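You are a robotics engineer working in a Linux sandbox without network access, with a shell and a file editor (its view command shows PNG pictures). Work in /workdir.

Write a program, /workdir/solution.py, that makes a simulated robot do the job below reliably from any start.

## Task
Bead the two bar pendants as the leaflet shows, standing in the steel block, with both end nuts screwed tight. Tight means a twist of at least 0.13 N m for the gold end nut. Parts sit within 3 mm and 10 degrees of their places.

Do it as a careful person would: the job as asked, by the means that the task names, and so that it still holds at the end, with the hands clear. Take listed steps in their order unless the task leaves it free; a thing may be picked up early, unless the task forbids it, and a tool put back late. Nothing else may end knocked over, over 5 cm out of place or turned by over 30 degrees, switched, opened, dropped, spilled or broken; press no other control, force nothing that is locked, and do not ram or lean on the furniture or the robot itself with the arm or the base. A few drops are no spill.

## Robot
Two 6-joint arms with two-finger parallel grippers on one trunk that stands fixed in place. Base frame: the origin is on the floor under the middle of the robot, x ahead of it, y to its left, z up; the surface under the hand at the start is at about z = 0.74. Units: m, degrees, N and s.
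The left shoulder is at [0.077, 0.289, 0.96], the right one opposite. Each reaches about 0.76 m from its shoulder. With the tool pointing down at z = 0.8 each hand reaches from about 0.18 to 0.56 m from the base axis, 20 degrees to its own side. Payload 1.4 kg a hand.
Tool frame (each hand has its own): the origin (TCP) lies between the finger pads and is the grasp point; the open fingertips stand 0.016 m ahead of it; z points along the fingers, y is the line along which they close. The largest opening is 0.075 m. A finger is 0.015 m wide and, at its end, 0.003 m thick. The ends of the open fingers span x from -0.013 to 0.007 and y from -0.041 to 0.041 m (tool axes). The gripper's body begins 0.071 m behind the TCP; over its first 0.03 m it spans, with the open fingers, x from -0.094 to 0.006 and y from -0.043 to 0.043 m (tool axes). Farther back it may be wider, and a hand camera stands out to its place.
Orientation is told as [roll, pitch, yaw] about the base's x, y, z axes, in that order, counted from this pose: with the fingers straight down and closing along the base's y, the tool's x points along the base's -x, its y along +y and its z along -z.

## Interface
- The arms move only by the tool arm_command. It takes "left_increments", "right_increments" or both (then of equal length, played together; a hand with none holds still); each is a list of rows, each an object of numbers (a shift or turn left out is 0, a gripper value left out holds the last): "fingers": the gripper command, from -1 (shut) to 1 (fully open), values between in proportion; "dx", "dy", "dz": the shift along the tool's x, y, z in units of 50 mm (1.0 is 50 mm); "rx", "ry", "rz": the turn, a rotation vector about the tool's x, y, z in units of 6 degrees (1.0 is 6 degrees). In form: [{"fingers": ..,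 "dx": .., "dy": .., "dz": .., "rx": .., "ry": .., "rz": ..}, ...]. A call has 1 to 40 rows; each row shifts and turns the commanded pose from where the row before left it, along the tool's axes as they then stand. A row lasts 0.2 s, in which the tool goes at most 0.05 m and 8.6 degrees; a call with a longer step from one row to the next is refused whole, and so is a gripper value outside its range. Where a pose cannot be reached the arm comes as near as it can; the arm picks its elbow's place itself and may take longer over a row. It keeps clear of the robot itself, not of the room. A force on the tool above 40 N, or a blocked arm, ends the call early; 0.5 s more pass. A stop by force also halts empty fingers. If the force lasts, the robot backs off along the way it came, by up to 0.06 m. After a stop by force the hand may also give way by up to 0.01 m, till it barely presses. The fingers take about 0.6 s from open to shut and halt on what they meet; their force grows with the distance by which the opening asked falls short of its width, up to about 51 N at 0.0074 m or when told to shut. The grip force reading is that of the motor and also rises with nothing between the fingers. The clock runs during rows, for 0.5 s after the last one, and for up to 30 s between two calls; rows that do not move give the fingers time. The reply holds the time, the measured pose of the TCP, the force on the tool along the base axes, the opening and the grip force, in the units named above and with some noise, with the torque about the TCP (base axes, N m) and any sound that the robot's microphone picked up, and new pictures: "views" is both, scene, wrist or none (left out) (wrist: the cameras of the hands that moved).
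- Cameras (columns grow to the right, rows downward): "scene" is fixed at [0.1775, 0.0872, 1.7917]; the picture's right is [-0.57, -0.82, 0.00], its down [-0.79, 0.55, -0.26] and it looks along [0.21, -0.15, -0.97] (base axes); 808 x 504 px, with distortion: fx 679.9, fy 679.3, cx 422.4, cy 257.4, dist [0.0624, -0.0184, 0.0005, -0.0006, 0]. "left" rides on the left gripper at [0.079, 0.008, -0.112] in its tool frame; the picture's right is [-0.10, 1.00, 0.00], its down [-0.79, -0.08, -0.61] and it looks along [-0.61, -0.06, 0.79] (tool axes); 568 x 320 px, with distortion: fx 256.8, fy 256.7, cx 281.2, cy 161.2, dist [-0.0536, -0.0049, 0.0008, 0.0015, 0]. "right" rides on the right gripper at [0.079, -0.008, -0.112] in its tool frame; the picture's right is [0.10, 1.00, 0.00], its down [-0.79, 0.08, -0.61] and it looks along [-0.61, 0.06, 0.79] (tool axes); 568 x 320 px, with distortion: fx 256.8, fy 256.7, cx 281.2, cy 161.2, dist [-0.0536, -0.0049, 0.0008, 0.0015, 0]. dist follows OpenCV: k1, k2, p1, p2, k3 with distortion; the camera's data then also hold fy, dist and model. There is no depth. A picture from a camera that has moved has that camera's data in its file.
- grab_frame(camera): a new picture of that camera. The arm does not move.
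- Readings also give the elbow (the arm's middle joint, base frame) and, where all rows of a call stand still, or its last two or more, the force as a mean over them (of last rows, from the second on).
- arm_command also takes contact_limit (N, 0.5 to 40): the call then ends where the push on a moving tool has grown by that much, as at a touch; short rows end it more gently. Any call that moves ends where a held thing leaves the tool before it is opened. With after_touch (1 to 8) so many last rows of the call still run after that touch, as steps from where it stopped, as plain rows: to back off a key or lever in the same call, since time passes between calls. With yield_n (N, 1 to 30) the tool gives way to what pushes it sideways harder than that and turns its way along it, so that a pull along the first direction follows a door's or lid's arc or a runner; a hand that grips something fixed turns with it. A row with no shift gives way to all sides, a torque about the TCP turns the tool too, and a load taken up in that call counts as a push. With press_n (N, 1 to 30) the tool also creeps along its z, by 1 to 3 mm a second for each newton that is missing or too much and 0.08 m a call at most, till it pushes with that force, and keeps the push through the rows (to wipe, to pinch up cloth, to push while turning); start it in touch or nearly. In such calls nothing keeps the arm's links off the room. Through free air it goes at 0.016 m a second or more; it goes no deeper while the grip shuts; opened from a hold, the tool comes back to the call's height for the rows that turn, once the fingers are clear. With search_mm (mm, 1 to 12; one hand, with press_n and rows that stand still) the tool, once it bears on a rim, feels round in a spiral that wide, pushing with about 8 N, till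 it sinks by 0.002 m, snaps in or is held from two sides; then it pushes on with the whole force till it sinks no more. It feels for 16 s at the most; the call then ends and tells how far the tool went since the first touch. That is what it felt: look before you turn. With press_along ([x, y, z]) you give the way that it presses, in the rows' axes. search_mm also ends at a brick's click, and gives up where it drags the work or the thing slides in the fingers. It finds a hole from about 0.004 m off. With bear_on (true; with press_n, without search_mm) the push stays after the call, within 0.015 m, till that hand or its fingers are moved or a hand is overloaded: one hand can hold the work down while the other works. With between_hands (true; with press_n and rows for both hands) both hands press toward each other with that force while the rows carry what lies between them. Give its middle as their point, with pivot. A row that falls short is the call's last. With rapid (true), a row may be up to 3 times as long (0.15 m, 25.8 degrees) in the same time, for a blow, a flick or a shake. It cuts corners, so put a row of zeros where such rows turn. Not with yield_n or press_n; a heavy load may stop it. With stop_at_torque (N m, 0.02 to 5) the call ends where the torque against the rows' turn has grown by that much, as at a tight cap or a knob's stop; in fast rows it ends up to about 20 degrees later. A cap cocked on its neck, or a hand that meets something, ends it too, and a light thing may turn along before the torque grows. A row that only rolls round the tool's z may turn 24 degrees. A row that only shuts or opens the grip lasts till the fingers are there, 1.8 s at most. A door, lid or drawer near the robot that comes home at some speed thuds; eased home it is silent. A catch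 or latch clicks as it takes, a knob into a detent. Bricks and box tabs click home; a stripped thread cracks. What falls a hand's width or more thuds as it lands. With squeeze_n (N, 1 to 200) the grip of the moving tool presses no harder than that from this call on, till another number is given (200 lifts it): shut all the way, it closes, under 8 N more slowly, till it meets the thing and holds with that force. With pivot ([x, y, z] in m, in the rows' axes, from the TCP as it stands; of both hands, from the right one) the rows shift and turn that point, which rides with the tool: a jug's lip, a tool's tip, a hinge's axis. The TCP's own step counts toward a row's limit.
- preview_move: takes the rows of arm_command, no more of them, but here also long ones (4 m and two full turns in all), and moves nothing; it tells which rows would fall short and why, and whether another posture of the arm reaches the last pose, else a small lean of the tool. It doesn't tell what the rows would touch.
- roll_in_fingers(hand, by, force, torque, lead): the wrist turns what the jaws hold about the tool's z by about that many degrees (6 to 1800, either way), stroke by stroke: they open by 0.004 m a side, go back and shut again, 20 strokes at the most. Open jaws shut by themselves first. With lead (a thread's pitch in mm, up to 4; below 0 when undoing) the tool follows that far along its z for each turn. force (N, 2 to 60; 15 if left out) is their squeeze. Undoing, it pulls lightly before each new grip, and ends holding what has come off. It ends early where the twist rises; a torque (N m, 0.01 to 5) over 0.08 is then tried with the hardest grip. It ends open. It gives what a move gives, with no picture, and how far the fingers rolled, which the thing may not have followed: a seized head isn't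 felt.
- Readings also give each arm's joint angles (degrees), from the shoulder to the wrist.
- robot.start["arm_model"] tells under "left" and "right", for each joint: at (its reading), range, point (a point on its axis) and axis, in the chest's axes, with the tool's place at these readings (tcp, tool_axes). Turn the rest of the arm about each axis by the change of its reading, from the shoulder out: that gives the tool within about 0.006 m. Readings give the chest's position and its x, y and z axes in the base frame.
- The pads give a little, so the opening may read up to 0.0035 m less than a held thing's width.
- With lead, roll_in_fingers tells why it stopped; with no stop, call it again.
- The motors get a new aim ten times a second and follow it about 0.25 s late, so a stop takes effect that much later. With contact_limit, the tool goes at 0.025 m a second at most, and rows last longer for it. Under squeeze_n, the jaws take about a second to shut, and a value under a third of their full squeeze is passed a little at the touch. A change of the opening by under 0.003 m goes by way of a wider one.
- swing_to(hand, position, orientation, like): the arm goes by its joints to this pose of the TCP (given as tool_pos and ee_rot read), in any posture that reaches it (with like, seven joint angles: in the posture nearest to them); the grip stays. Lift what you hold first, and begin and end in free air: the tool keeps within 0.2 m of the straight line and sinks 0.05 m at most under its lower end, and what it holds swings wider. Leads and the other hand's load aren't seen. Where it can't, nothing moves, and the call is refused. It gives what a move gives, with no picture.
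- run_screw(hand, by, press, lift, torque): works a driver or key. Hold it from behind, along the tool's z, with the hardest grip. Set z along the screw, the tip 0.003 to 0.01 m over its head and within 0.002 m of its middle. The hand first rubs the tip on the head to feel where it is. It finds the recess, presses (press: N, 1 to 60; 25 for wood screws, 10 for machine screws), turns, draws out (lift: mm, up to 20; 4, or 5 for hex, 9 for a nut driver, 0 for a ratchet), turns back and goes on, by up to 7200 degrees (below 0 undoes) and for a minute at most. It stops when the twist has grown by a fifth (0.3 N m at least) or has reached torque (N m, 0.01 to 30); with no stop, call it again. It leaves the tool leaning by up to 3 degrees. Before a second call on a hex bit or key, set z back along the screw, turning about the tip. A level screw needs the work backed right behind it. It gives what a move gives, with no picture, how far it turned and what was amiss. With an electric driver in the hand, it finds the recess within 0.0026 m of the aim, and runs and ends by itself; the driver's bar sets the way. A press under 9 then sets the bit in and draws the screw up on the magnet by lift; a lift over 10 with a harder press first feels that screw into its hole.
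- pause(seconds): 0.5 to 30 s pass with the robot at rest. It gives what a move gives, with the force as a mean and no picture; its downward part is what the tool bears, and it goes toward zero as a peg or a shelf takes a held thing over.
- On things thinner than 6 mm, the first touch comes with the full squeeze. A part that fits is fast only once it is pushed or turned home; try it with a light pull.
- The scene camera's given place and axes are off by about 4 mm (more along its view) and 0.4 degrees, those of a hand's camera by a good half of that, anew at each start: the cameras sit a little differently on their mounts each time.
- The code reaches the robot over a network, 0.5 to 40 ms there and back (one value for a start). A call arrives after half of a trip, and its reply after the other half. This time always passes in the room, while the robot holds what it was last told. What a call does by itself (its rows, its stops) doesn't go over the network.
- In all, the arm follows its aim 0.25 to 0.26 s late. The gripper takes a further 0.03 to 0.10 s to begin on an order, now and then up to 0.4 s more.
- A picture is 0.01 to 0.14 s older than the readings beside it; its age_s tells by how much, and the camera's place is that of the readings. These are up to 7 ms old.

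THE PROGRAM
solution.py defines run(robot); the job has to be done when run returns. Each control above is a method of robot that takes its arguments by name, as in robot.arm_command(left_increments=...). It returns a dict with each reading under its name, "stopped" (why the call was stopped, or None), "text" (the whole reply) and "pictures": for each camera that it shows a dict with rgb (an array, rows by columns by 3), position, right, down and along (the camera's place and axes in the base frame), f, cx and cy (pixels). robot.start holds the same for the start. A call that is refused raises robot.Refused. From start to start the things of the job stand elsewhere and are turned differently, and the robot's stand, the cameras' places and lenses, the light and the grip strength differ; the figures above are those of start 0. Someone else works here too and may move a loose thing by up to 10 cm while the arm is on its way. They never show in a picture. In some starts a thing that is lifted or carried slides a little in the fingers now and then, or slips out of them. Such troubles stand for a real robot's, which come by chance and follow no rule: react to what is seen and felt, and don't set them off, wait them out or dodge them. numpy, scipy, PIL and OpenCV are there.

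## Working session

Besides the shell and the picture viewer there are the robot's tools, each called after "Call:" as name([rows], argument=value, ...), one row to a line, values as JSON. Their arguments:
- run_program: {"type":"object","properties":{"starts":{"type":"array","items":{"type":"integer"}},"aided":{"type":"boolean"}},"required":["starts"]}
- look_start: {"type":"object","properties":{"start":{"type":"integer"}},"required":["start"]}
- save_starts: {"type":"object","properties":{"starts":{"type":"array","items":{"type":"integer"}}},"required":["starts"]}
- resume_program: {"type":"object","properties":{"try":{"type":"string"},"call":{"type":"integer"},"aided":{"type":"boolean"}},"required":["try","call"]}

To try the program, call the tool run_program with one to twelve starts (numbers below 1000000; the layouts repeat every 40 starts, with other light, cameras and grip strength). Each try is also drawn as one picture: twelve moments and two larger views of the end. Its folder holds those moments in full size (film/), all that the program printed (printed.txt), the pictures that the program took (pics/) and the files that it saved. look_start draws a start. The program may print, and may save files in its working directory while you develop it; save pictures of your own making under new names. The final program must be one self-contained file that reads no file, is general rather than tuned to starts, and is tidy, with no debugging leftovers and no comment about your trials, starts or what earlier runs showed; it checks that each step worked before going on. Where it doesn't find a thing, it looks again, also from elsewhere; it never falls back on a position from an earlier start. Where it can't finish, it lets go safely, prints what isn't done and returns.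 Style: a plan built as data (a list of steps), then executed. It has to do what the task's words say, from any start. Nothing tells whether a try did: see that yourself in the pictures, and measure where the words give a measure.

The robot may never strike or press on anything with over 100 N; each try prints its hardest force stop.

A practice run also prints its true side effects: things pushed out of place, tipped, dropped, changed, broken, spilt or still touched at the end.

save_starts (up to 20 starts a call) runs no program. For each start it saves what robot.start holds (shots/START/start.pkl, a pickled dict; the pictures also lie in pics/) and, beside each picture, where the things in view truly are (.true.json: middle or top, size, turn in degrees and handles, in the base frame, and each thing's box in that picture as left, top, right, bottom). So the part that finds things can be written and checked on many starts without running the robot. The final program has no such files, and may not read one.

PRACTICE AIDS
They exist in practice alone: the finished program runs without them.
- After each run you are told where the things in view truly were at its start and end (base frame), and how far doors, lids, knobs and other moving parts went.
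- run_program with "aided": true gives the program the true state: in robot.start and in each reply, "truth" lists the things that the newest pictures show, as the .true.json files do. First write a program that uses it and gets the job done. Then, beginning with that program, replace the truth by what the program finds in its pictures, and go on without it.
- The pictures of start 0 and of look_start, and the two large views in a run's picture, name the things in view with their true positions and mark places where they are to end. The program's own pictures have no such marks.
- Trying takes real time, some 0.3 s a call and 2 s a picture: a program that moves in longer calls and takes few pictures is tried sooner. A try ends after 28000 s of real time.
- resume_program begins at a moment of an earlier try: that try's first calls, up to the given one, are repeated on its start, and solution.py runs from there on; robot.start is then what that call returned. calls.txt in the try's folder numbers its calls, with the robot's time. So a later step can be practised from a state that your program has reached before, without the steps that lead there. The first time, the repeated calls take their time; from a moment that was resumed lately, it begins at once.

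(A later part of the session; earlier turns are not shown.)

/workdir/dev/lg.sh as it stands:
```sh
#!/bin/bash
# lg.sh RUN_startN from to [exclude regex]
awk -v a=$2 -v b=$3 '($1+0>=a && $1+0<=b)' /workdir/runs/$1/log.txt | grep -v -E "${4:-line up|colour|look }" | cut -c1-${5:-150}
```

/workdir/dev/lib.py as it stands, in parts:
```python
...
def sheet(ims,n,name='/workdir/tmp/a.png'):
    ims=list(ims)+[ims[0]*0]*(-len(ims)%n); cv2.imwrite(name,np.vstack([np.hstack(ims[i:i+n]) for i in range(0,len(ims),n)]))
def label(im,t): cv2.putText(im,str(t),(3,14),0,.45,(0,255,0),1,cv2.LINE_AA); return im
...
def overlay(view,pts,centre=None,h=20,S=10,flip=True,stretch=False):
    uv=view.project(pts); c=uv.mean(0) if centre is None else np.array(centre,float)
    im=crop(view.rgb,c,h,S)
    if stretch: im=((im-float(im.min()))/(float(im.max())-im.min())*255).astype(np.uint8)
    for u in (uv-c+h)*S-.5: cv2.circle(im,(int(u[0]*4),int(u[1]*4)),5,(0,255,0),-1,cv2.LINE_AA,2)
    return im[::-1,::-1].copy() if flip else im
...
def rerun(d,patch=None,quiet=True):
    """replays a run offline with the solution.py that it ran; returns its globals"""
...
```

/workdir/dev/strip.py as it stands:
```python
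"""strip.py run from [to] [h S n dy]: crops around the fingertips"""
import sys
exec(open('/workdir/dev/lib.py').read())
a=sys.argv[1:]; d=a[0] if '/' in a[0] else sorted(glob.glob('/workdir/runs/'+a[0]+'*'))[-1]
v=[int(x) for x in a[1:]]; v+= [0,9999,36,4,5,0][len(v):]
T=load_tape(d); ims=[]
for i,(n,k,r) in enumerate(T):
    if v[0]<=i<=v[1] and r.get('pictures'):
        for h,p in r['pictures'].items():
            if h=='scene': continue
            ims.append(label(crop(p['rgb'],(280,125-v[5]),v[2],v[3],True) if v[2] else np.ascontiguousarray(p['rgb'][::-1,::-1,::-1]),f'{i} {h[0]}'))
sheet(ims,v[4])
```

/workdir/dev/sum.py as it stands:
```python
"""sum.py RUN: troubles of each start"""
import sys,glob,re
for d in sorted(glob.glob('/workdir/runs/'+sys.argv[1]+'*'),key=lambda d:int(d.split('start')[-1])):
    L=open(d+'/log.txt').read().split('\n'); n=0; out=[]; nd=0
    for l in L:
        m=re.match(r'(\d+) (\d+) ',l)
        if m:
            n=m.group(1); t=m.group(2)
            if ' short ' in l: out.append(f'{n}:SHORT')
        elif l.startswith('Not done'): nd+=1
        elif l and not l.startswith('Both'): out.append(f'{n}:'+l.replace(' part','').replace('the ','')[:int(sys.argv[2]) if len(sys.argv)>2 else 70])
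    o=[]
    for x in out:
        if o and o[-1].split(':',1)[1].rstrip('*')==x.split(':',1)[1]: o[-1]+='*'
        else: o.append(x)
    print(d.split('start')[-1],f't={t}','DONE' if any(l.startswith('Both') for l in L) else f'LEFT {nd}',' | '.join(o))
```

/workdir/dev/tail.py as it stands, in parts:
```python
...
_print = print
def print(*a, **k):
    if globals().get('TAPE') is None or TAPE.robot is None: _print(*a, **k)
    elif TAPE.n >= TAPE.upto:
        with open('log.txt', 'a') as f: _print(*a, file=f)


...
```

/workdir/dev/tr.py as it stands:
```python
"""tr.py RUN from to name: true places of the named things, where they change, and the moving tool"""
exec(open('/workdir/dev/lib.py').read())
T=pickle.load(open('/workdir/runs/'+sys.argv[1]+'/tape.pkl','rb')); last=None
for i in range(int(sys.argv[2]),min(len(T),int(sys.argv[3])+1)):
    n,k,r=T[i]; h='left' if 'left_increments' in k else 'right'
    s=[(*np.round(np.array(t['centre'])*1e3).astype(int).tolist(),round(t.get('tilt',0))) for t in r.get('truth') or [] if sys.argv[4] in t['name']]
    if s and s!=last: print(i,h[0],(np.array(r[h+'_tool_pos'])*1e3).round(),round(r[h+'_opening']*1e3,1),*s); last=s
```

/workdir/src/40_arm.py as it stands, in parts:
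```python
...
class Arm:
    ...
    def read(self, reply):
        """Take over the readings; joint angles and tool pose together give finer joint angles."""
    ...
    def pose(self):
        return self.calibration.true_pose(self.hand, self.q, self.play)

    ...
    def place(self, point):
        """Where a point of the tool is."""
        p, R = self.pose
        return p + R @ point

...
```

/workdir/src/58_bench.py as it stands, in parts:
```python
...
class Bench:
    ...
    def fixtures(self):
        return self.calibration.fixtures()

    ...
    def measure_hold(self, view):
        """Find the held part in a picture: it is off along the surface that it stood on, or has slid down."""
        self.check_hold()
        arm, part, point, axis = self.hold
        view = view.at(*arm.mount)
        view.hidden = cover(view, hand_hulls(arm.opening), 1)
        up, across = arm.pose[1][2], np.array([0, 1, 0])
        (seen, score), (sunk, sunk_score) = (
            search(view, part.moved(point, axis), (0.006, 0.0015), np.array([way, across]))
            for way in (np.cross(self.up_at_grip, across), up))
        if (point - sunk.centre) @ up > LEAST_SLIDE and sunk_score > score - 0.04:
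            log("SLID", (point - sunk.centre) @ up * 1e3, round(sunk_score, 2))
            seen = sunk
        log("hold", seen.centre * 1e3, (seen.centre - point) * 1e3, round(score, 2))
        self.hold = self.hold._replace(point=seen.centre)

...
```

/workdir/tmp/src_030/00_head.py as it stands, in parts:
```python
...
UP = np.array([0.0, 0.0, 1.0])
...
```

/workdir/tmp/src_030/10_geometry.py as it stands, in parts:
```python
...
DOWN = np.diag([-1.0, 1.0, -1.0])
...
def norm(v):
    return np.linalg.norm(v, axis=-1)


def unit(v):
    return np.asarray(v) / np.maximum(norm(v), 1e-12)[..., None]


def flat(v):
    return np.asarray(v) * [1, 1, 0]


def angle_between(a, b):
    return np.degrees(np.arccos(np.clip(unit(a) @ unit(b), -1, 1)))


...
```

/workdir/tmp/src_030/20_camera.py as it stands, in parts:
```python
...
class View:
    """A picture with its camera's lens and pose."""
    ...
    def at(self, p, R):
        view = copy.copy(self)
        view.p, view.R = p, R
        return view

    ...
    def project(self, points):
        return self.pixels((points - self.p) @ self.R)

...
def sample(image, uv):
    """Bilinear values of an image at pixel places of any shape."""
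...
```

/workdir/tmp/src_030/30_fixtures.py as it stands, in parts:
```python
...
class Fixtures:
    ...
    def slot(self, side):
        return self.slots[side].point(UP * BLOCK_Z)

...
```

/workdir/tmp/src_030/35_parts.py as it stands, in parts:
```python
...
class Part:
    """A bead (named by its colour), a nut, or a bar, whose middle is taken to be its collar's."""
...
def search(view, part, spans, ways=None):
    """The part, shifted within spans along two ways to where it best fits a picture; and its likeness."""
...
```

Call:
run_program(starts=[176,182,213,197], aided=true)

```text
start 176: the program ran to its end; ended at 570 s after 299 calls; force stops 0; side effects: none; picture: runs/031_start176/film.png
truly, at the start (base frame, m): gold pendant bar middle [0.375, -0.27, 0.79], turned -90.0 degrees; red bead middle [0.192, -0.049, 0.746], turned -145.0 degrees; white bead middle [0.243, -0.034, 0.756], turned 63.0 degrees; black bead middle [0.184, 0.148, 0.746], turned 86.0 degrees; white bead middle [0.278, -0.239, 0.756], turned -13.0 degrees; gold pendant bar middle [0.375, -0.33, 0.79], turned -90.0 degrees; green bead middle [0.411, 0.084, 0.756], turned 6.0 degrees; blue bead middle [0.498, 0.012, 0.746], turned -95.0 degrees; yellow bead middle [0.432, 0.05, 0.756], turned 2.0 degrees; blue bead middle [0.198, -0.189, 0.746], turned 81.0 degrees; gold end nut middle [0.346, -0.192, 0.758], turned -31.0 degrees; gold end nut middle [0.338, -0.418, 0.746], turned -180.0 degrees; purple bead middle [0.27, 0.122, 0.756], turned -90.0 degrees; pink bead middle [0.325, 0.17, 0.756], turned -90.0 degrees; steel beading block middle [0.335, -0.1, 0.763], turned -90.0 degrees; grey beading board middle [0.325, -0.1, 0.752], turned -90.0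 degrees
truly, at the end (base frame, m): gold pendant bar middle [0.335, -0.065, 0.802], turned -90.0 degrees; red bead middle [0.335, -0.066, 0.791], turned -141.0 degrees; white bead middle [0.335, -0.066, 0.803], turned 15.0 degrees; black bead middle [0.175, 0.209, 0.746], turned 92.0 degrees; white bead middle [0.278, -0.239, 0.756], turned -13.0 degrees; gold pendant bar middle [0.334, -0.135, 0.802], turned -90.0 degrees; green bead middle [0.335, -0.136, 0.791], turned -11.0 degrees; blue bead middle [0.334, -0.136, 0.803], turned -89.0 degrees; yellow bead middle [0.432, 0.05, 0.756], turned 2.0 degrees; blue bead middle [0.198, -0.189, 0.746], turned 81.0 degrees; gold end nut middle [0.346, -0.192, 0.758], turned -31.0 degrees; gold end nut middle [0.338, -0.418, 0.746], turned -180.0 degrees; pink bead middle [0.325, 0.17, 0.756], turned -90.0 degrees; yellow polishing cloth middle [0.49, 0.427, 0.757]; purple bead middle [0.27, 0.122, 0.756], turned -90.0 degrees; steel beading block middle [0.335, -0.1, 0.763], turned -90.0 degrees
calls 299 pictures 118

start 182: the program ran to its end; ended at 505 s after 340 calls; force stops 0; side effects: none; picture: runs/031_start182/film.png
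truly, at the start (base frame, m): gold pendant bar middle [0.375, -0.27, 0.79], turned -90.0 degrees; red bead middle [0.482, 0.16, 0.746], turned -168.0 degrees; white bead middle [0.289, -0.003, 0.756], turned -74.0 degrees; black bead middle [0.478, 0.126, 0.746], turned -158.0 degrees; white bead middle [0.482, -0.033, 0.746], turned 116.0 degrees; gold pendant bar middle [0.375, -0.33, 0.79], turned -90.0 degrees; green bead middle [0.252, 0.052, 0.756], turned -92.0 degrees; blue bead middle [0.467, -0.277, 0.746], turned 106.0 degrees; yellow bead middle [0.372, -0.01, 0.756], turned 126.0 degrees; blue bead middle [0.429, -0.094, 0.756], turned 110.0 degrees; gold end nut middle [0.424, -0.252, 0.758], turned 176.0 degrees; gold end nut middle [0.341, -0.378, 0.758], turned 112.0 degrees; steel beading block middle [0.335, -0.1, 0.763], turned -90.0 degrees; grey beading board middle [0.325, -0.1, 0.752], turned -90.0 degrees; purple bead middle [0.27, 0.122, 0.756], turned -90.0 degrees; pink bead middle [0.325, 0.17, 0.756], turned -90.0 degrees
truly, at the end (base frame, m): gold pendant bar middle [0.335, -0.065, 0.802], turned -90.0 degrees; red bead middle [0.335, -0.065, 0.791], turned 145.0 degrees; white bead middle [0.335, -0.065, 0.803], turned -71.0 degrees; black bead middle [0.335, -0.065, 0.814], turned 150.0 degrees; white bead middle [0.335, -0.065, 0.826], turned 123.0 degrees; gold pendant bar middle [0.334, -0.135, 0.802], turned -90.0 degrees; green bead middle [0.334, -0.135, 0.791], turned -80.0 degrees; blue bead middle [0.334, -0.135, 0.826], turned 138.0 degrees; yellow bead middle [0.334, -0.135, 0.814], turned 101.0 degrees; blue bead middle [0.334, -0.135, 0.803], turned 81.0 degrees; gold end nut middle [0.424, -0.252, 0.758],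 turned 176.0 degrees; gold end nut middle [0.341, -0.378, 0.758], turned 112.0 degrees; pink bead middle [0.325, 0.17, 0.756], turned -90.0 degrees; purple bead middle [0.27, 0.122, 0.756], turned -90.0 degrees; yellow polishing cloth middle [0.49, 0.427, 0.757]; steel beading block middle [0.335, -0.1, 0.763], turned -90.0 degrees
calls 340 pictures 100

start 213: the program ran to its end; ended at 440 s after 244 calls; force stops 0; side effects: none; picture: runs/031_start213/film.png
truly, at the start (base frame, m): gold pendant bar middle [0.525, -0.32, 0.79], turned -90.0 degrees; red bead middle [0.415, -0.185, 0.756], turned -107.0 degrees; white bead middle [0.384, -0.221, 0.756], turned -48.0 degrees; black bead middle [0.532, 0.225, 0.746], turned -159.0 degrees; white bead middle [0.413, -0.144, 0.756], turned -93.0 degrees; gold pendant bar middle [0.525, -0.38, 0.79], turned -90.0 degrees; green bead middle [0.341, -0.07, 0.746], turned -95.0 degrees; blue bead middle [0.621, 0.05, 0.746], turned -63.0 degrees; yellow bead middle [0.461, 0.208, 0.746], turned 163.0 degrees; blue bead middle [0.694, 0.075, 0.746], turned -44.0 degrees; gold end nut middle [0.423, -0.288, 0.758], turned 165.0 degrees; gold end nut middle [0.51, -0.458, 0.758], turned -41.0 degrees; purple bead middle [0.42, 0.072, 0.756], turned -90.0 degrees; pink bead middle [0.475, 0.12, 0.756], turned -90.0 degrees; steel beading block middle [0.485, -0.15, 0.763], turned -90.0 degrees; grey beading board middle [0.475, -0.15, 0.752], turned -90.0 degrees
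truly, at the end (base frame, m): gold pendant bar middle [0.485, -0.115, 0.802], turned -90.0 degrees; red bead middle [0.415, -0.185, 0.756], turned -107.0 degrees; white bead middle [0.384, -0.221, 0.756], turned -48.0 degrees; black bead middle [0.532, 0.225, 0.746], turned -159.0 degrees; white bead middle [0.413, -0.144, 0.756], turned -93.0 degrees; gold pendant bar middle [0.447, -0.156, 0.783], turned 116.0 degrees; green bead middle [0.341, -0.07, 0.746], turned -95.0 degrees; blue bead middle [0.621, 0.05, 0.746], turned -63.0 degrees; yellow bead middle [0.461, 0.208, 0.746], turned 163.0 degrees; blue bead middle [0.694, 0.075, 0.746], turned -44.0 degrees; gold end nut middle [0.423, -0.288, 0.758], turned 165.0 degrees; gold end nut middle [0.51, -0.458, 0.758], turned -41.0 degrees; pink bead middle [0.475, 0.12, 0.756], turned -90.0 degrees; purple bead middle [0.42, 0.072, 0.756], turned -90.0 degrees; grey beading board middle [0.475, -0.15, 0.752], turned -90.0 degrees; steel beading block middle [0.485, -0.15, 0.763], turned -90.0 degrees
calls 244 pictures 81

start 197: the program ran to its end; ended at 572 s after 371 calls; force stops 0; side effects: none; picture: runs/031_start197/film.png
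truly, at the start (base frame, m): gold pendant bar middle [0.425, -0.27, 0.79], turned -90.0 degrees; red bead middle [0.44, 0.187, 0.756], turned -115.0 degrees; white bead middle [0.527, -0.064, 0.746], turned -152.0 degrees; black bead middle [0.575, 0.129, 0.746], turned 29.0 degrees; white bead middle [0.471, 0.011, 0.756], turned -57.0 degrees; gold pendant bar middle [0.425, -0.33, 0.79], turned -90.0 degrees; green bead middle [0.239, -0.209, 0.746], turned 103.0 degrees; blue bead middle [0.453, -0.048, 0.756], turned -9.0 degrees; yellow bead middle [0.241, 0.224, 0.746], turned 166.0 degrees; blue bead middle [0.255, -0.008, 0.746], turned 92.0 degrees; gold end nut middle [0.327, -0.219, 0.758], turned 171.0 degrees; gold end nut middle [0.412, -0.431, 0.747], turned -147.0 degrees; purple bead middle [0.32, 0.122, 0.756], turned -90.0 degrees; pink bead middle [0.375, 0.17, 0.756], turned -90.0 degrees; steel beading block middle [0.385, -0.1, 0.763], turned -90.0 degrees; grey beading board middle [0.375, -0.1, 0.752], turned -90.0 degrees
truly, at the end (base frame, m): gold pendant bar middle [0.384, -0.065, 0.802], turned -91.0 degrees; red bead middle [0.384, -0.065, 0.791], turned 179.0 degrees; white bead middle [0.385, -0.065, 0.826], turned -170.0 degrees; black bead middle [0.385, -0.065, 0.814], turned -25.0 degrees; white bead middle [0.384, -0.065, 0.803], turned -33.0 degrees; gold pendant bar middle [0.384, -0.135, 0.802], turned -90.0 degrees; green bead middle [0.384, -0.135, 0.791], turned 172.0 degrees; blue bead middle [0.384, -0.135, 0.826], turned -3.0 degrees; yellow bead middle [0.384, -0.135, 0.814], turned 103.0 degrees; blue bead middle [0.385, -0.135, 0.803], turned -178.0 degrees; gold end nut middle [0.327, -0.219, 0.758],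 turned 171.0 degrees; gold end nut middle [0.412, -0.431, 0.747], turned -147.0 degrees; pink bead middle [0.375, 0.17, 0.756], turned -90.0 degrees; purple bead middle [0.32, 0.122, 0.756], turned -90.0 degrees; yellow polishing cloth middle [0.54, 0.427, 0.757]; steel beading block middle [0.385, -0.1, 0.763], turned -90.0 degrees
calls 371 pictures 96
```

```bash
cd /workdir; python3 dev/sum.py 031; dev/lg.sh 031_start213 36 100 | head -70;  python3 dev/tr.py 031_start213 40 100 bar
```

```text
176 t=557 LEFT 4 188:_string black (left): black is not where it was seen | 209:_string black (left): there is no way to grip black****
182 t=496 DONE 
197 t=557 DONE 
213 t=430 LEFT 9 67:!!!! stopped 68 stopped in row 4 (right hand): held thing left tool; c | 68:SHORT | 72:seat bar (right): fingers do not hold the | 109:seat bar (right): bar is not where it was seen****
36 71     lower [5.84 5.31] [2.06 1.43]
36 71 touch -0.3
37 72 seen at 0.0
37 72 sighted bar [ 0.21 -0.11  0.  ] 0.43 [ 525.37 -318.32  768.7 ]
37 72 off [-0.09 -0.41 -0.04]
38 73 shut 12.9
39 75 hold [ 1.25  0.13 14.57] [-0.23  0.12  0.09] 0.29
40 79 hold [ 1.25  0.13 14.57] [ 0.  0. -0.] 0.3
43 82     lower [13.4   2.19] [0.86 1.43]
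44 83     lower [2.19 0.29] [0.9  1.42]
45 84     lower [7.29 1.18] [1.03 1.42]
45 84     down [-0.71 -1.15 -1.82] [ 0.03  1.03 -0.01  0.05  0.11  0.05]
46 88   slid [ 0.26 -0.24 -3.12]
47 90   upright [ 0.43  0.04 -9.69]
49 92 seated [ 0.22 -0.35 -0.77]
52 96 rod [-0.02  0.25  0.  ] 0.54
52 96 ===== seat bar right 0
52 96 grip bar [ 524.79 -378.12  768.7 ] right [-15.  21.] [ 1.   0.  13.6] True
53 100 sighted bar [ 0.36 -0.07  0.  ] 0.44 [ 525.15 -378.19  768.7 ]
56 104     lower [8.92 4.45] [1.16 1.45]
57 105     lower [4.45 4.28] [1.53 1.44]
57 105 touch 0.7
58 106 seen at 0.3
58 106 sighted bar [ 0.18 -0.16  0.  ] 0.4 [ 525.32 -378.35  768.7 ]
58 106 off [ 0.36 -0.17 -0.22]
59 108 shut 12.6
60 110 hold [ 0.39  0.   14.88] [-0.94  0.    0.35] 0.21
61 114 SLID 1.9236743894972397 0.15
61 114 hold [ 1.31 -0.03 16.61] [ 0.93 -0.03  1.73] 0.14
63 116     lower [10.63  2.06] [0.81 1.36]
64 117     lower [2.06 0.63] [0.91 1.35]
66 119     lower [7.83 6.86] [1.52 1.35]
66 119     down [ 2.22 -0.3   3.86] [ 0.07  1.52 -0.05  0.19  0.02 -0.02]
67 120     lower [6.86 6.17] [2.33 1.35]
68 121 short []
69 122   slid [-6.94  1.4  -0.87]
71 125   upright [ -9.07  -3.25 -11.23]
72 126 seated [-7.13 -2.89 -2.41]
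72 126 ===== seat bar right 1
40 r [ 474. -109.  823.] 12.9 (477, -113, 829, 14) (525, -380, 790, 0)
41 r [ 480. -106.  825.] 12.9 (482, -110, 831, 15) (525, -380, 790, 0)
42 r [ 481. -106.  826.] 12.9 (484, -109, 831, 15) (525, -380, 790, 0)
43 r [ 478. -107.  814.] 12.9 (481, -111, 820, 14) (525, -380, 790, 0)
44 r [ 477. -108.  812.] 12.9 (480, -111, 818, 14) (525, -380, 790, 0)
45 r [ 476. -110.  806.] 12.9 (478, -112, 812, 14) (525, -380, 790, 0)
46 r [ 476. -106.  805.] 12.8 (479, -109, 811, 13) (525, -380, 790, 0)
47 r [ 481. -111.  798.] 12.8 (484, -114, 805, 1) (525, -380, 790, 0)
48 r [ 481. -112.  795.] 12.8 (484, -115, 802, 1) (525, -380, 790, 0)
51 r [ 481. -111.  796.] 24.9 (485, -115, 802, 0) (525, -380, 790, 0)
60 r [ 521. -381.  801.] 12.6 (485, -115, 802, 0) (518, -379, 798, 12)
61 r [ 476. -183.  823.] 12.6 (485, -115, 802, 0) (474, -187, 820, 24)
62 r [ 481. -182.  825.] 12.6 (485, -115, 802, 0) (479, -185, 822, 25)
63 r [ 478. -183.  816.] 12.6 (485, -115, 802, 0) (476, -186, 813, 24)
64 r [ 478. -184.  815.] 12.6 (485, -115, 802, 0) (475, -186, 812, 24)
65 r [ 478. -184.  815.] 12.6 (485, -115, 802, 0) (476, -186, 812, 24)
66 r [ 478. -184.  814.] 12.6 (485, -115, 802, 0) (476, -185, 812, 24)
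68 r [ 468. -185.  809.] 0.4 (485, -115, 802, 0) (455, -185, 782, 91)
70 r [ 472. -183.  798.] 0.4 (485, -115, 802, 0) (457, -183, 783, 91)
72 r [ 474. -183.  795.] 0.4 (485, -115, 802, 0) (459, -183, 783, 91)
74 r [ 473. -187.  796.] 25.0 (485, -115, 802, 0) (447, -156, 783, 91)
```

```bash
cd /workdir; dev/lg.sh 030_start180 24 48; python3 dev/tr.py 030_start180 24 50 bar; python3 dev/tr.py 031_start213 30 40 bar; python3 dev/strip.py 031_start213 32 66 60 3 4 10
```

```text
26 84 touch 0.5
27 85 seen at -0.3
27 85 sighted bar [0.12 0.21 0.  ] 0.41 [ 401.93 -128.22  768.7 ]
27 85 off [ 0.99 -0.23  0.26]
28 86 shut 12.8
29 88 hold [-0.13  0.   15.08] [-0.58  0.    0.22] 0.25
30 92 SLID 0.8749999999999971 0.26
30 92 hold [ 0.23  0.21 15.85] [0.36 0.21 0.77] 0.25
34 97     down [-0.54  0.1  -1.59] [-0.01  0.75  0.03  0.    0.02  0.05]
35 100   slid [ 1.21  0.81 -2.17]
36 102   upright [  0.4    0.55 -12.77]
37 103 seated [-0.01  0.4  -1.5 ]
40 107 rod [0.59 0.49 0.  ] 0.71
40 107 ===== seat bar right 0
40 107 grip bar [ 398.37 -188.54  768.7 ] right [12. 21.] [ 1.   0.  13.6] True
41 112 sighted bar [0.32 0.21 0.  ] 0.47 [ 398.69 -188.33  768.7 ]
44 116 touch 0.2
45 117 seen at -0.3
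45 117 sighted bar [ 0.23 -0.07  0.  ] 0.47 [ 398.92 -188.4   768.7 ]
45 117 off [ 1.73 -0.8   0.25]
46 118 shut 13.0
47 120 hold [-0.96  0.13 15.38] [-0.7   0.12  0.26] 0.27
48 123 short []
24 r [ 420. -121.  784.] 26.5 (425, -120, 790, 0) (425, -180, 790, 0)
29 r [ 420. -122.  801.] 12.8 (423, -121, 808, 1) (425, -180, 790, 0)
30 r [373.  87. 823.] 12.8 (377, 89, 828, 15) (425, -180, 790, 0)
31 r [377.  90. 823.] 12.8 (380, 92, 828, 15) (425, -180, 790, 0)
32 r [375.  87. 814.] 12.8 (379, 89, 819, 16) (425, -180, 790, 0)
33 r [377.  87. 814.] 12.8 (379, 90, 819, 15) (425, -180, 790, 0)
34 r [376.  86. 808.] 12.8 (378, 89, 813, 16) (425, -180, 790, 0)
35 r [375.  90. 808.] 12.8 (378, 93, 813, 15) (425, -180, 790, 0)
36 r [380.  85. 798.] 12.8 (385, 86, 802, 2) (425, -180, 790, 0)
37 r [380.  84. 797.] 12.8 (385, 85, 802, 1) (425, -180, 790, 0)
39 r [380.  84. 798.] 25.1 (385, 85, 802, 0) (425, -180, 790, 0)
47 r [ 420. -181.  800.] 13.0 (385, 85, 802, 0) (424, -180, 808, 0)
48 r [389. -44. 897.] 0.3 (385, 85, 802, 0) (363, -187, 757, 91)
30 r [ 522. -323.  810.] 26.9 (525, -320, 790, 0) (525, -380, 790, 0)
39 r [ 521. -320.  801.] 12.9 (523, -320, 806, 1) (525, -380, 790, 0)
40 r [ 474. -109.  823.] 12.9 (477, -113, 829, 14) (525, -380, 790, 0)
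```

View /workdir/tmp/a.png

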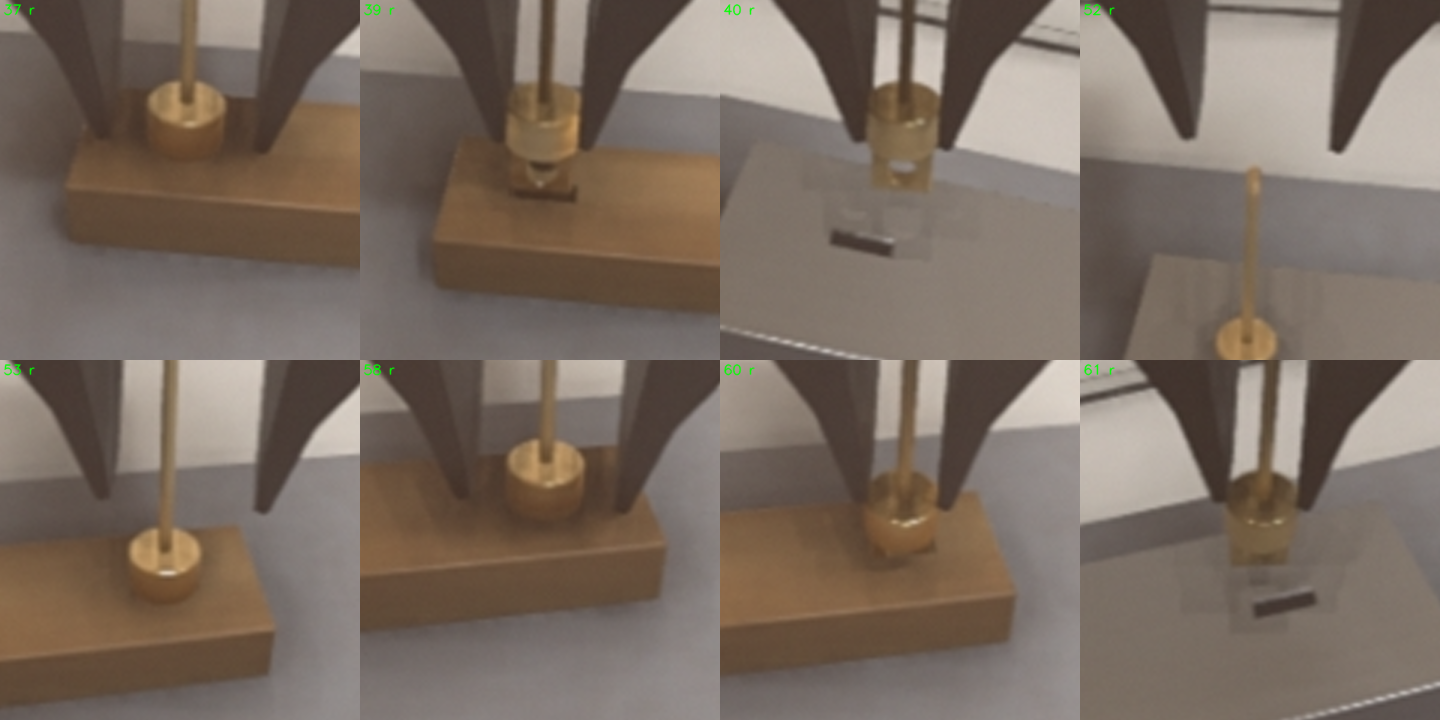

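```bash
cd /workdir; cat > tmp/h.py <<'E'
exec(open('/workdir/dev/lib.py').read())
# true place of the held thing in the read tool frame, call by call
def tname(t):
    n=t['name']; return 'bar' if 'bar' in n else 'nut' if 'nut' in n else n.split()[0] if n.endswith('bead') else None
tot=0
for d in sorted(glob.glob('/workdir/runs/02[89]*')+glob.glob('/workdir/runs/03*')):
    if not _os.path.exists(d+'/tape.pkl'): continue
    T=pickle.load(open(d+'/tape.pkl','rb')); last=None; out=[]
    for i,(n,k,r) in enumerate(T):
        h='left' if 'left_increments' in k else 'right' if 'right_increments' in k else None
        if h is None: continue
        op=r[h+'_opening']
        if not .0095<op<.0165:
            last=None; continue
        p=np.array(r[h+'_tool_pos']); R=Rotation.from_euler('xyz',r[h+'_ee_rot'],degrees=True).as_matrix()@DOWN
        c=[t for t in r.get('truth') or [] if tname(t) and norm(np.array(t['centre'])-p)<.04]
        if not c: continue
        t=min(c,key=lambda t:norm(np.array(t['centre'])-p-R[:,2]*.012)); loc=(np.array(t['centre'])-p)@R
        if last is None: tot+=1
        elif tname(t)==last[1] and (loc-last[0])[2]>.0022 and p[2]>last[2]-.003: out.append(f"{i}:{tname(t)}{np.round((loc-last[0])*1e3)}t{last[3]}>{t['tilt']}")
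        last=loc,tname(t),p[2],t['tilt']
    if out: _print(d[-12:],*out)
_print(tot)
E
python3 tmp/h.py | cut -c1-260
```

```text
028_start121 88:red[26.  2. 14.]t1>6 166:green[1. 0. 3.]t1>0
028_start122 27:bar[ 1. -4.  6.]t1>14
028_start124 71:red[-4. -6.  3.]t0>1
028_start125 28:bar[ 2. -2.  3.]t1>14 169:green[ 1. -1.  4.]t0>1
028_start127 30:bar[ -1. -11.   7.]t0>15
028_start131 27:bar[-3. -8.  2.]t1>14
028_start134 86:green[ 2. -5.  3.]t0>1 109:white[-3. -2.  5.]t90>34
028_start136 27:bar[-5. -9.  3.]t0>15
028_start140 25:bar[-0. -1.  2.]t1>14 131:white[12. 15. 12.]t90>163
028_start145 30:bar[-0. -4.  5.]t0>14 132:white[-2. -2.  3.]t0>1
028_start157 28:bar[-1. -7.  4.]t0>14 427:nut[-10.  -9.   3.]t1>0 431:nut[-12.  -9.   3.]t1>0 435:nut[-10.  -9.   4.]t1>0 456:nut[-12.  -9.   3.]t1>0 460:nut[-10.  -9.   3.]t1>0 464:nut[-11. -10.   3.]t1>0 468:nut[-12. -10.   3.]t1>0 472:nut[-11.  -9.   4.]t1>
029_start121 55:bar[ 2. -1.  3.]t14>1 86:red[5. 2. 7.]t1>5 280:blue[ 3. -2.  4.]t0>1
029_start122 26:bar[ 2. -3.  7.]t1>14 289:nut[-5. -5.  3.]t1>0 363:nut[-5. -4.  2.]t1>0 379:nut[-5. -5.  2.]t1>1 391:nut[-9. -4.  3.]t1>0
029_start124 63:red[-3. -6.  3.]t1>0 128:blue[-3. -2.  3.]t0>1 269:nut[-9.  9.  4.]t1>0 273:nut[-10.  10.   3.]t1>0 277:nut[-10.  10.   3.]t1>0 281:nut[-9.  8.  3.]t0>0 285:nut[-11.  10.   2.]t1>0 293:nut[-9.  9.  3.]t0>0 297:nut[-11.   8.   2.]t0>1 301:nut[-9
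029_start125 28:bar[ 2. -1.  4.]t1>14 86:green[ 1. -1.  5.]t0>1 188:black[ 1. -0.  4.]t0>1 423:nut[-7. -3.  2.]t0>0
029_start133 214:black[2. 5. 3.]t1>0 252:yellow[2. 5. 3.]t0>0 333:nut[-11.  -1.   3.]t1>1 341:nut[-7. -1.  3.]t0>1 349:nut[-8. -3.  2.]t0>0 353:nut[-7. -2.  2.]t0>0 365:nut[-8. -4.  3.]t0>0 369:nut[-7. -3.  3.]t1>1 429:nut[-6. -2.  2.]t0>0
029_start134 81:green[ 2. -5.  3.]t0>0 105:white[-3. -0.  7.]t90>24
029_start136 31:bar[-5. -8.  3.]t0>15
029_start145 30:bar[-0. -4.  3.]t0>14 52:bar[-0. -6.  2.]t0>14 454:nut[-6.  1.  3.]t0>0
029_start167 29:bar[ -1. -11.   6.]t0>14 103:white[-0.  2.  3.]t0>0 123:blue[1. 2. 3.]t0>0 174:yellow[1. 1. 4.]t1>1 308:nut[-26. -15.   7.]t1>1 312:nut[-22. -17.   6.]t1>1 316:nut[-23. -17.   7.]t1>1 320:nut[-23. -16.   6.]t1>0 324:nut[-23. -16.   6.]t0>0 328:
029_start171 95:green[-1. -5.  4.]t1>3 125:white[-1. -4.  3.]t1>1 152:blue[ 0. -8.  6.]t1>1 294:nut[-15.  -5.   4.]t0>1 298:nut[-16.  -4.   4.]t1>1 302:nut[-16.  -5.   5.]t1>0 306:nut[-17.  -5.   4.]t1>1 310:nut[-16.  -5.   4.]t1>1 314:nut[-16.  -6.   5.]t1>1 
029_start178 168:blue[3. 3. 2.]t0>1
030_start176 34:bar[ -0. -10.   2.]t0>14 52:bar[-5. -8.  3.]t0>13
030_start180 30:bar[-1. -1.  3.]t1>15
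030_start182 29:bar[  5. -11.   5.]t0>14 73:red[-0. -1.  2.]t0>0 375:nut[-25. -19.   7.]t0>1 379:nut[-24. -21.   6.]t1>1 383:nut[-23. -20.   8.]t0>1 387:nut[-23. -20.   6.]t0>1 391:nut[-25. -20.   7.]t0>0 395:nut[-24. -19.   8.]t0>1 399:nut[-24. -20.   6.]t0>0
030_start188 37:bar[4. 2. 3.]t1>14 205:blue[-1. -4.  3.]t0>0 242:black[-1. -0.  3.]t0>0 396:nut[-6.  2.  3.]t0>1 402:nut[-6.  2.  3.]t1>0 407:nut[-7.  3.  4.]t0>1 411:nut[-6.  3.  3.]t0>1 417:nut[-5.  2.  3.]t1>0 422:nut[-5.  3.  2.]t0>0 428:nut[-6.  2.  3.]t1
030_start191 33:bar[ 1. -8.  7.]t0>14 56:bar[  0. -11.   2.]t1>13 393:nut[14. -9. 15.]t89>17 432:nut[-29. -19.   8.]t0>1 436:nut[-25. -20.   7.]t1>0 440:nut[-24. -19.   7.]t1>0 444:nut[-25. -20.   7.]t1>0 448:nut[-25. -20.   6.]t1>1 454:nut[-25. -20.   7.]t1>1
030_start201 193:blue[ 2. -3.  4.]t0>0
030_start211 90:green[ 1. -7.  4.]t0>2 153:blue[ 2. -9.  5.]t0>1 239:white[-2. -3.  3.]t1>0 308:nut[-17.  -4.   4.]t0>0 312:nut[-15.  -5.   4.]t0>0 316:nut[-15.  -4.   5.]t0>0 320:nut[-16.  -4.   4.]t1>1 324:nut[-15.  -5.   4.]t1>1 329:nut[-16.  -4.   5.]t0>0 
030_start213 298:black[2. 5. 3.]t0>1 329:yellow[4. 6. 4.]t0>1 421:nut[-8. -2.  2.]t0>1 431:nut[-7. -2.  3.]t0>0 444:nut[-8. -3.  3.]t0>0 462:nut[-7. -3.  3.]t1>1 544:nut[-5. -2.  2.]t1>0
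030_start214 82:green[ 2. -6.  3.]t0>0 104:white[-3. -0.  6.]t90>24 135:blue[1. 1. 2.]t0>1 185:yellow[-0. -3.  3.]t0>0
030_start215 66:bar[ 2. -1.  3.]t14>1 223:yellow[1. 2. 2.]t0>0
031_start176 34:bar[ 1. -9.  3.]t0>14 55:bar[-5. -6.  3.]t0>14
031_start182 32:bar[  5. -12.   6.]t0>14 170:blue[-1. -0.  3.]t0>1
031_start197 32:bar[-2. -8.  4.]t0>14 41:bar[-1. -2.  2.]t1>14 179:blue[ 1. 22.  6.]t0>0
031_start213 60:bar[ 8. -0.  5.]t0>12
1011
```

```bash
cd /workdir; cat > tmp/h.py <<'E'
exec(open('/workdir/dev/lib.py').read())
rows=[r for f in sorted(glob.glob('/workdir/runs/0[23]*/holds.pkl')) for r in pickle.load(open(f,'rb'))]
last=None;n=0
for r in rows:
    up=r['R'][2]; new=last is None or last['id']!=r['id'] or last['run']!=r['run']; n+=new
    ref=r['before'] if new else last['true']
    d=(r['true']-ref)*1e3
    if -d@(up if new else last['R'][2])>2.0: _print(r['run'][-12:],r['n'],r['name'],'first' if new else 'later',d.round(1),'down',round(-d@up,1),'est change',((r['est']-r['before'])*1e3).round(1),'tilt',r['tilt'],round(angle_between(r['R']@r['axis'],UP)),'loc',r['located']>0)
    last=r
_print(n,len(set(r['run'] for r in rows)))
B=[r for r in rows if r['name']=='bar']
_print(np.percentile([r['true']*1e3 for r in B],[5,50,95],axis=0))
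E
python3 tmp/h.py | cut -c1-260
```

```text
028_start121 88 red later [28.6  0.9 14.3] down 25.7 est change [-0.1  0.2  0.1] tilt 6 1 loc False
029_start121 85 red first [ 2.3 -0.4  3.7] down 4.3 est change [ 1.9 -0.1  3.4] tilt 1 1 loc True
029_start134 176 black later [-0.9 -1.9  2.5] down 2.1 est change [ 0.1  0.  -0. ] tilt 0 0 loc True
029_start171 97 green later [-4.6 -2.9  7.1] down 3.8 est change [-0.2  0.1  0.1] tilt 3 5 loc True
029_start171 154 blue later [-5.8 -2.3  7.6] down 3.8 est change [-0.1  0.1  0.1] tilt 1 2 loc True
030_start182 226 black later [ 0.8 -0.3  2.2] down 2.3 est change [0.8 0.1 2.1] tilt 1 0 loc True
030_start182 319 white later [-4.4 -4.7  5.6] down 3.7 est change [ 0.1  0.1 -0. ] tilt 2 0 loc True
030_start187 102 white later [ 1.  -0.7  2.9] down 3.0 est change [ 0.8 -0.1  2. ] tilt 0 0 loc True
030_start188 181 white later [ 0.6 -0.7  2.5] down 2.5 est change [0.9 0.1 1.7] tilt 1 0 loc True
334 32
[[ 0.18 -0.58 13.71]
 [ 1.49 -0.09 14.21]
 [ 2.65  0.68 15.  ]]
```

```bash
cd /workdir; grep -h -E "BESIDE|early| lowered" runs/031_start{176,182,197}/log.txt | cut -c1-60 | paste - - - | head -30; cat > tmp/h.py <<'E'
exec(open('/workdir/dev/lib.py').read())
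rows=[]
for s in (176,182,197):
    d=f'/workdir/runs/031_start{s}'
    def patch(G):
        J=G['Job']; l0=J.look
        def look(self):
            v=l0(self); f=sys._getframe(1)
            if f.f_code.co_name in('string','_string'):
                T=G['TAPE']; side=f.f_locals['side']; slot=self.fixtures.slot(side); arm=self.arm
                bars=[t for t in T.truth if 'bar' in t['name']]; c=[t for t in T.truth if self.hold.part.name in t['name']]
                bead=max(c,key=lambda t:t['centre'][2]); bar=min(bars,key=lambda t:norm(np.array(t['centre'])-bead['centre']))
                rows.append(dict(s=s,n=T.n,beside=f.f_code.co_name=='_string',name=self.hold.part.name,view=dict(rgb=v.rgb,position=v.p,right=v.R[:,0],down=v.R[:,1],along=v.R[:,2],f=v.f[0],fy=v.f[1],cx=v.c[0],cy=v.c[1],dist=v.dist),hidden=G['cover'](v.at(*arm.mount),G['hand_hulls'](arm.opening),1),bead=arm.place(self.hold.point),axis=arm.pose[1]@self.hold.axis,tip=f.f_locals['tip'],slot=slot,tilt=bar['tilt'],dist=norm(flat(np.array(bar['centre'])-bead['centre'])),R=arm.pose[1]))
            return v
        J.look=look
    rerun(d,patch)
pickle.dump(rows,open('/workdir/tmp/onrod.pkl','wb'))
E
python3 tmp/h.py; cat > tmp/h.py <<'E'
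exec(open('/workdir/dev/lib.py').read())
rows=pickle.load(open('/workdir/tmp/onrod.pkl','rb')); ims=[]
for r in sorted(rows,key=lambda r:r['dist']>.005):
    v=View(r['view']); tip=r['bead']+r['axis']*(.84-r['bead'][2])
    im=overlay(v,np.array([tip-.0015*UP,r['bead']]),v.project(r['bead'])+[0,8],32,3)
    ims.append(label(im,f"{r['s']} {r['n']} {r['dist']*1e3:.0f}mm t{r['tilt']}"))
sheet(ims,8)
E
python3 tmp/h.py
```

```text
94 174 BESIDE [6.5 0. ] 1.213779629006595	102 184 lowered [-1.5  -0.44 -1.27]	118 212 BESIDE [-7.5  0. ] 6.515661696146036
119 214 BESIDE lowered [-2.81 -0.05 -3.42]	127 226 lowered [-0.8  -1.27 -1.96]	146 256 BESIDE [8. 2.] 6.479970155470416
147 258 BESIDE lowered [-2.11 -0.23 -1.21]	153 267 lowered [-1.41 -1.34 -1.46]	174 298 BESIDE [ 6. -2.] 1.4266745856920116
182 309 lowered [-0.57 -0.08 -2.26]	85 155 BESIDE [6.5 0. ] 9.222261479093774	86 157 BESIDE lowered [-0.91  0.61 -1.46]
99 173 lowered [-0.53 -0.28  0.01]	118 199 BESIDE [-7.5  0. ] 7.2165727163600035	121 202 BESIDE lowered [ 0.4   0.76 -0.46]
130 214 lowered [ 0.13 -0.39 -2.32]	149 241 BESIDE [8. 2.] 5.267229808879836	150 243 BESIDE lowered [-2.4   2.6  -1.99]
158 254 lowered [ 0.19  0.67 -0.52]	179 282 BESIDE [ 6. -2.] 7.779825828406639	180 284 BESIDE lowered [-0.26  1.01  1.65]
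192 299 lowered [-0.35 -0.63  1.08]	218 336 BESIDE [3.  6.5] 0.9391979010566764	228 347 lowered [-0.34  0.75 -2.28]
247 374 BESIDE [6.5 0. ] 6.7140522456364815	250 378 BESIDE lowered [-0.24 -0.56  0.64]	261 391 lowered [-0.46  1.43  0.18]
288 432 BESIDE [-7.5  0. ] 8.450809953995941	289 434 BESIDE lowered [-0.18  1.26 -2.7 ]	297 444 lowered [-0.82  2.01 -2.58]
319 478 BESIDE [8. 2.] 5.9632634125669215	320 480 BESIDE lowered [-0.25 -1.48 -2.2 ]	330 492 lowered [-1.24 -0.31 -2.02]
90 166 BESIDE [6.5 0. ] 7.13139761549253	91 168 BESIDE lowered [-1.61  0.55 -0.59]	105 185 lowered [-1.35  0.29 -1.1 ]
121 216 BESIDE [-7.5  0. ] 5.375554936762006	122 218 BESIDE lowered [-2.06 -1.32 -2.78]	128 228 lowered [-0.96 -0.81 -2.69]
153 260 BESIDE [8. 2.] 5.969722104163688	154 262 BESIDE lowered [-1.94 -2.   -2.72]	166 278 lowered [-1.19 -0.   -1.19]
186 319 BESIDE [ 6. -2.] 9.118902295164322	187 321 BESIDE lowered [-1.96  1.78 -2.1 ]	196 333 lowered [-1.74  2.93 -5.86]
222 368 BESIDE [3.  6.5] 0.6935287432124904	240 389 lowered [-1.07  1.57 -1.8 ]	271 435 BESIDE [6.5 0. ] 5.695211977492454
272 437 BESIDE lowered [-1.39  0.37 -1.83]	279 448 lowered [-1.34 -1.77 -1.91]	299 479 BESIDE [-7.5  0. ] 5.7670396907695265
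300 480 BESIDE lowered [-1.74 -1.08 -1.57]	307 490 lowered [-0.91 -1.68 -1.75]	334 529 BESIDE [8. 2.] 9.411472873480875
337 532 BESIDE lowered [ 0.85 -0.22 -0.37]	354 552 lowered [-0.56  1.26 -2.8 ]	
```

View /workdir/tmp/a.png

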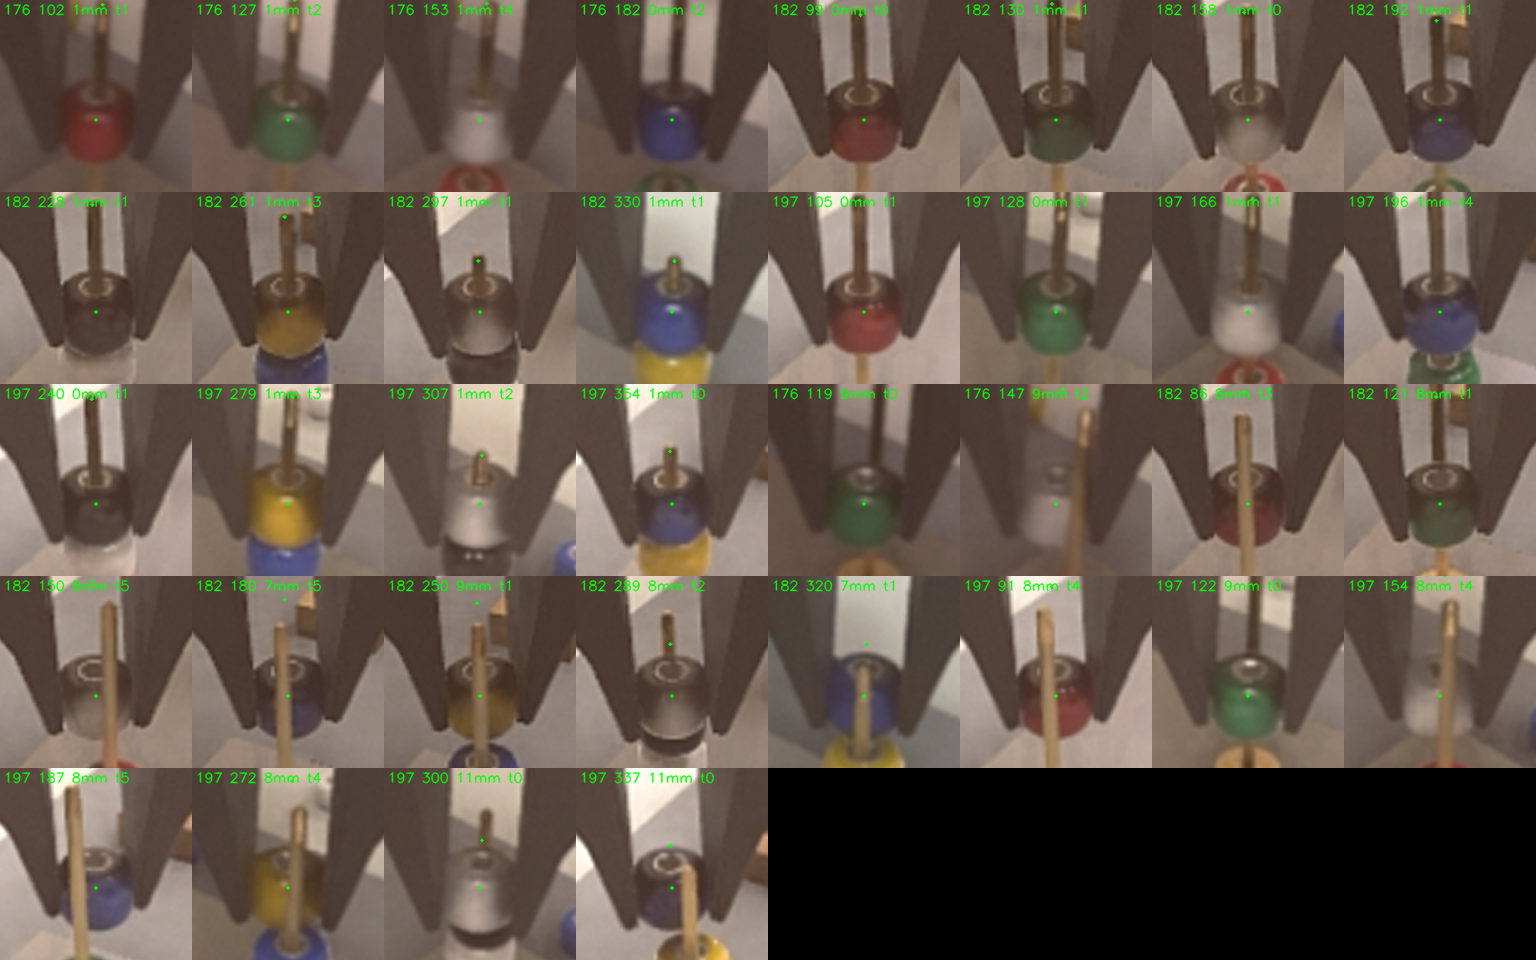

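```bash
cd /workdir; cat > tmp/h.py <<'E'
exec(open('/workdir/dev/lib.py').read())
rows=pickle.load(open('/workdir/tmp/onrod.pkl','rb')); ims=[]
for r in sorted(rows,key=lambda r:r['dist']>.005):
    v=View(r['view']); v.hidden=r['hidden']; tip=Part('tip',r['bead']+r['axis']*(.84-r['bead'][2]))
    seen,sc=search(v,tip,(.008,.005)); s2,sc2=search(v,tip,(.0015,.002))
    ahead=unit(flat(r['bead']-v.p)); side=np.cross(UP,ahead); o=(seen.centre-tip.centre)*1e3
    y=np.arange(-.0065,.0066,.0005); P=r['bead']+y[:,None,None]*side-ahead*.0072+np.arange(-.002,.0041,.001)[:,None]*UP
    I=sample(v.logs,v.project(P)).mean(1); k=5
    ridge=np.minimum(I[k:-k]-I[:-2*k],I[k:-k]-I[2*k:])
    print(r['s'],r['n'],r['name'],round(r['dist']*1e3),'off',round(o@ahead,1),round(o@side,1),'sc',round(sc,2),round(sc2,2),'ridge',round(ridge[:,0].max(),2),round(ridge.mean(1).max(),2))
E
python3 tmp/h.py
```

```text
176 102 red 1 off 1.4 -0.3 sc 0.56 0.55 ridge 0.04 0.03
176 127 green 1 off 0.6 -0.1 sc 0.61 0.61 ridge -0.0 0.02
176 153 white 1 off 0.5 -0.8 sc 0.58 0.57 ridge 0.09 0.09
176 182 blue 0 off 0.3 -0.1 sc 0.47 0.47 ridge 0.02 0.02
182 99 red 0 off 0.8 0.4 sc 0.6 0.59 ridge 0.02 0.02
182 130 green 1 off 1.6 -0.4 sc 0.53 0.52 ridge 0.02 0.03
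182 158 white 1 off 0.8 -0.6 sc 0.6 0.59 ridge 0.06 0.05
182 192 blue 1 off 0.8 -0.4 sc 0.47 0.47 ridge 0.01 0.02
182 228 black 1 off 0.3 -0.2 sc 0.59 0.59 ridge 0.01 0.01
182 261 yellow 1 off 0.3 -0.4 sc 0.53 0.53 ridge 0.03 0.03
182 297 white 1 off 0.9 -0.1 sc 0.5 0.5 ridge 0.1 0.11
182 330 blue 1 off 0.2 -0.1 sc 0.46 0.46 ridge 0.03 0.02
197 105 red 0 off 1.1 0.1 sc 0.59 0.58 ridge 0.05 0.03
197 128 green 0 off 0.8 -0.4 sc 0.68 0.67 ridge 0.01 0.02
197 166 white 1 off 1.5 -0.3 sc 0.64 0.63 ridge 0.05 0.05
197 196 blue 1 off -0.3 -0.0 sc 0.6 0.6 ridge 0.01 -0.01
197 240 black 0 off 0.3 0.1 sc 0.57 0.57 ridge 0.03 0.04
197 279 yellow 1 off 0.5 0.1 sc 0.61 0.61 ridge 0.09 0.05
197 307 white 1 off -0.0 0.4 sc 0.48 0.48 ridge 0.14 0.14
197 354 blue 1 off 0.5 0.0 sc 0.44 0.43 ridge 0.02 0.04
176 119 green 9 off 9.8 -1.7 sc 0.45 0.28 ridge -0.0 0.02
176 147 white 9 off -0.5 4.6 sc 0.44 0.21 ridge 0.05 0.05
182 86 red 8 off -9.0 0.5 sc 0.63 0.2 ridge 0.37 0.47
182 121 green 8 off 11.2 0.1 sc 0.48 0.33 ridge 0.02 0.02
182 150 white 8 off -8.5 -2.5 sc 0.54 0.07 ridge 0.12 0.06
182 180 blue 7 off -2.3 -3.5 sc 0.48 0.14 ridge 0.59 0.45
182 250 yellow 9 off -3.8 -3.9 sc 0.43 0.16 ridge 0.24 0.33
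182 289 white 8 off 10.3 0.4 sc 0.51 0.22 ridge 0.13 0.14
182 320 blue 7 off -15.3 -2.7 sc 0.51 0.21 ridge 0.54 0.31
197 91 red 8 off -8.8 1.5 sc 0.6 0.25 ridge 0.26 0.43
197 122 green 9 off 10.5 -0.6 sc 0.58 0.35 ridge 0.04 0.05
197 154 white 8 off -8.5 -1.0 sc 0.54 0.06 ridge 0.08 0.08
197 187 blue 8 off -8.4 3.2 sc 0.61 0.17 ridge 0.59 0.41
197 272 yellow 8 off -8.9 -1.4 sc 0.63 0.07 ridge 0.03 0.15
197 300 white 11 off 9.6 -0.6 sc 0.42 0.15 ridge 0.14 0.14
197 337 blue 11 off -9.8 -3.1 sc 0.45 0.15 ridge 0.71 0.57
```

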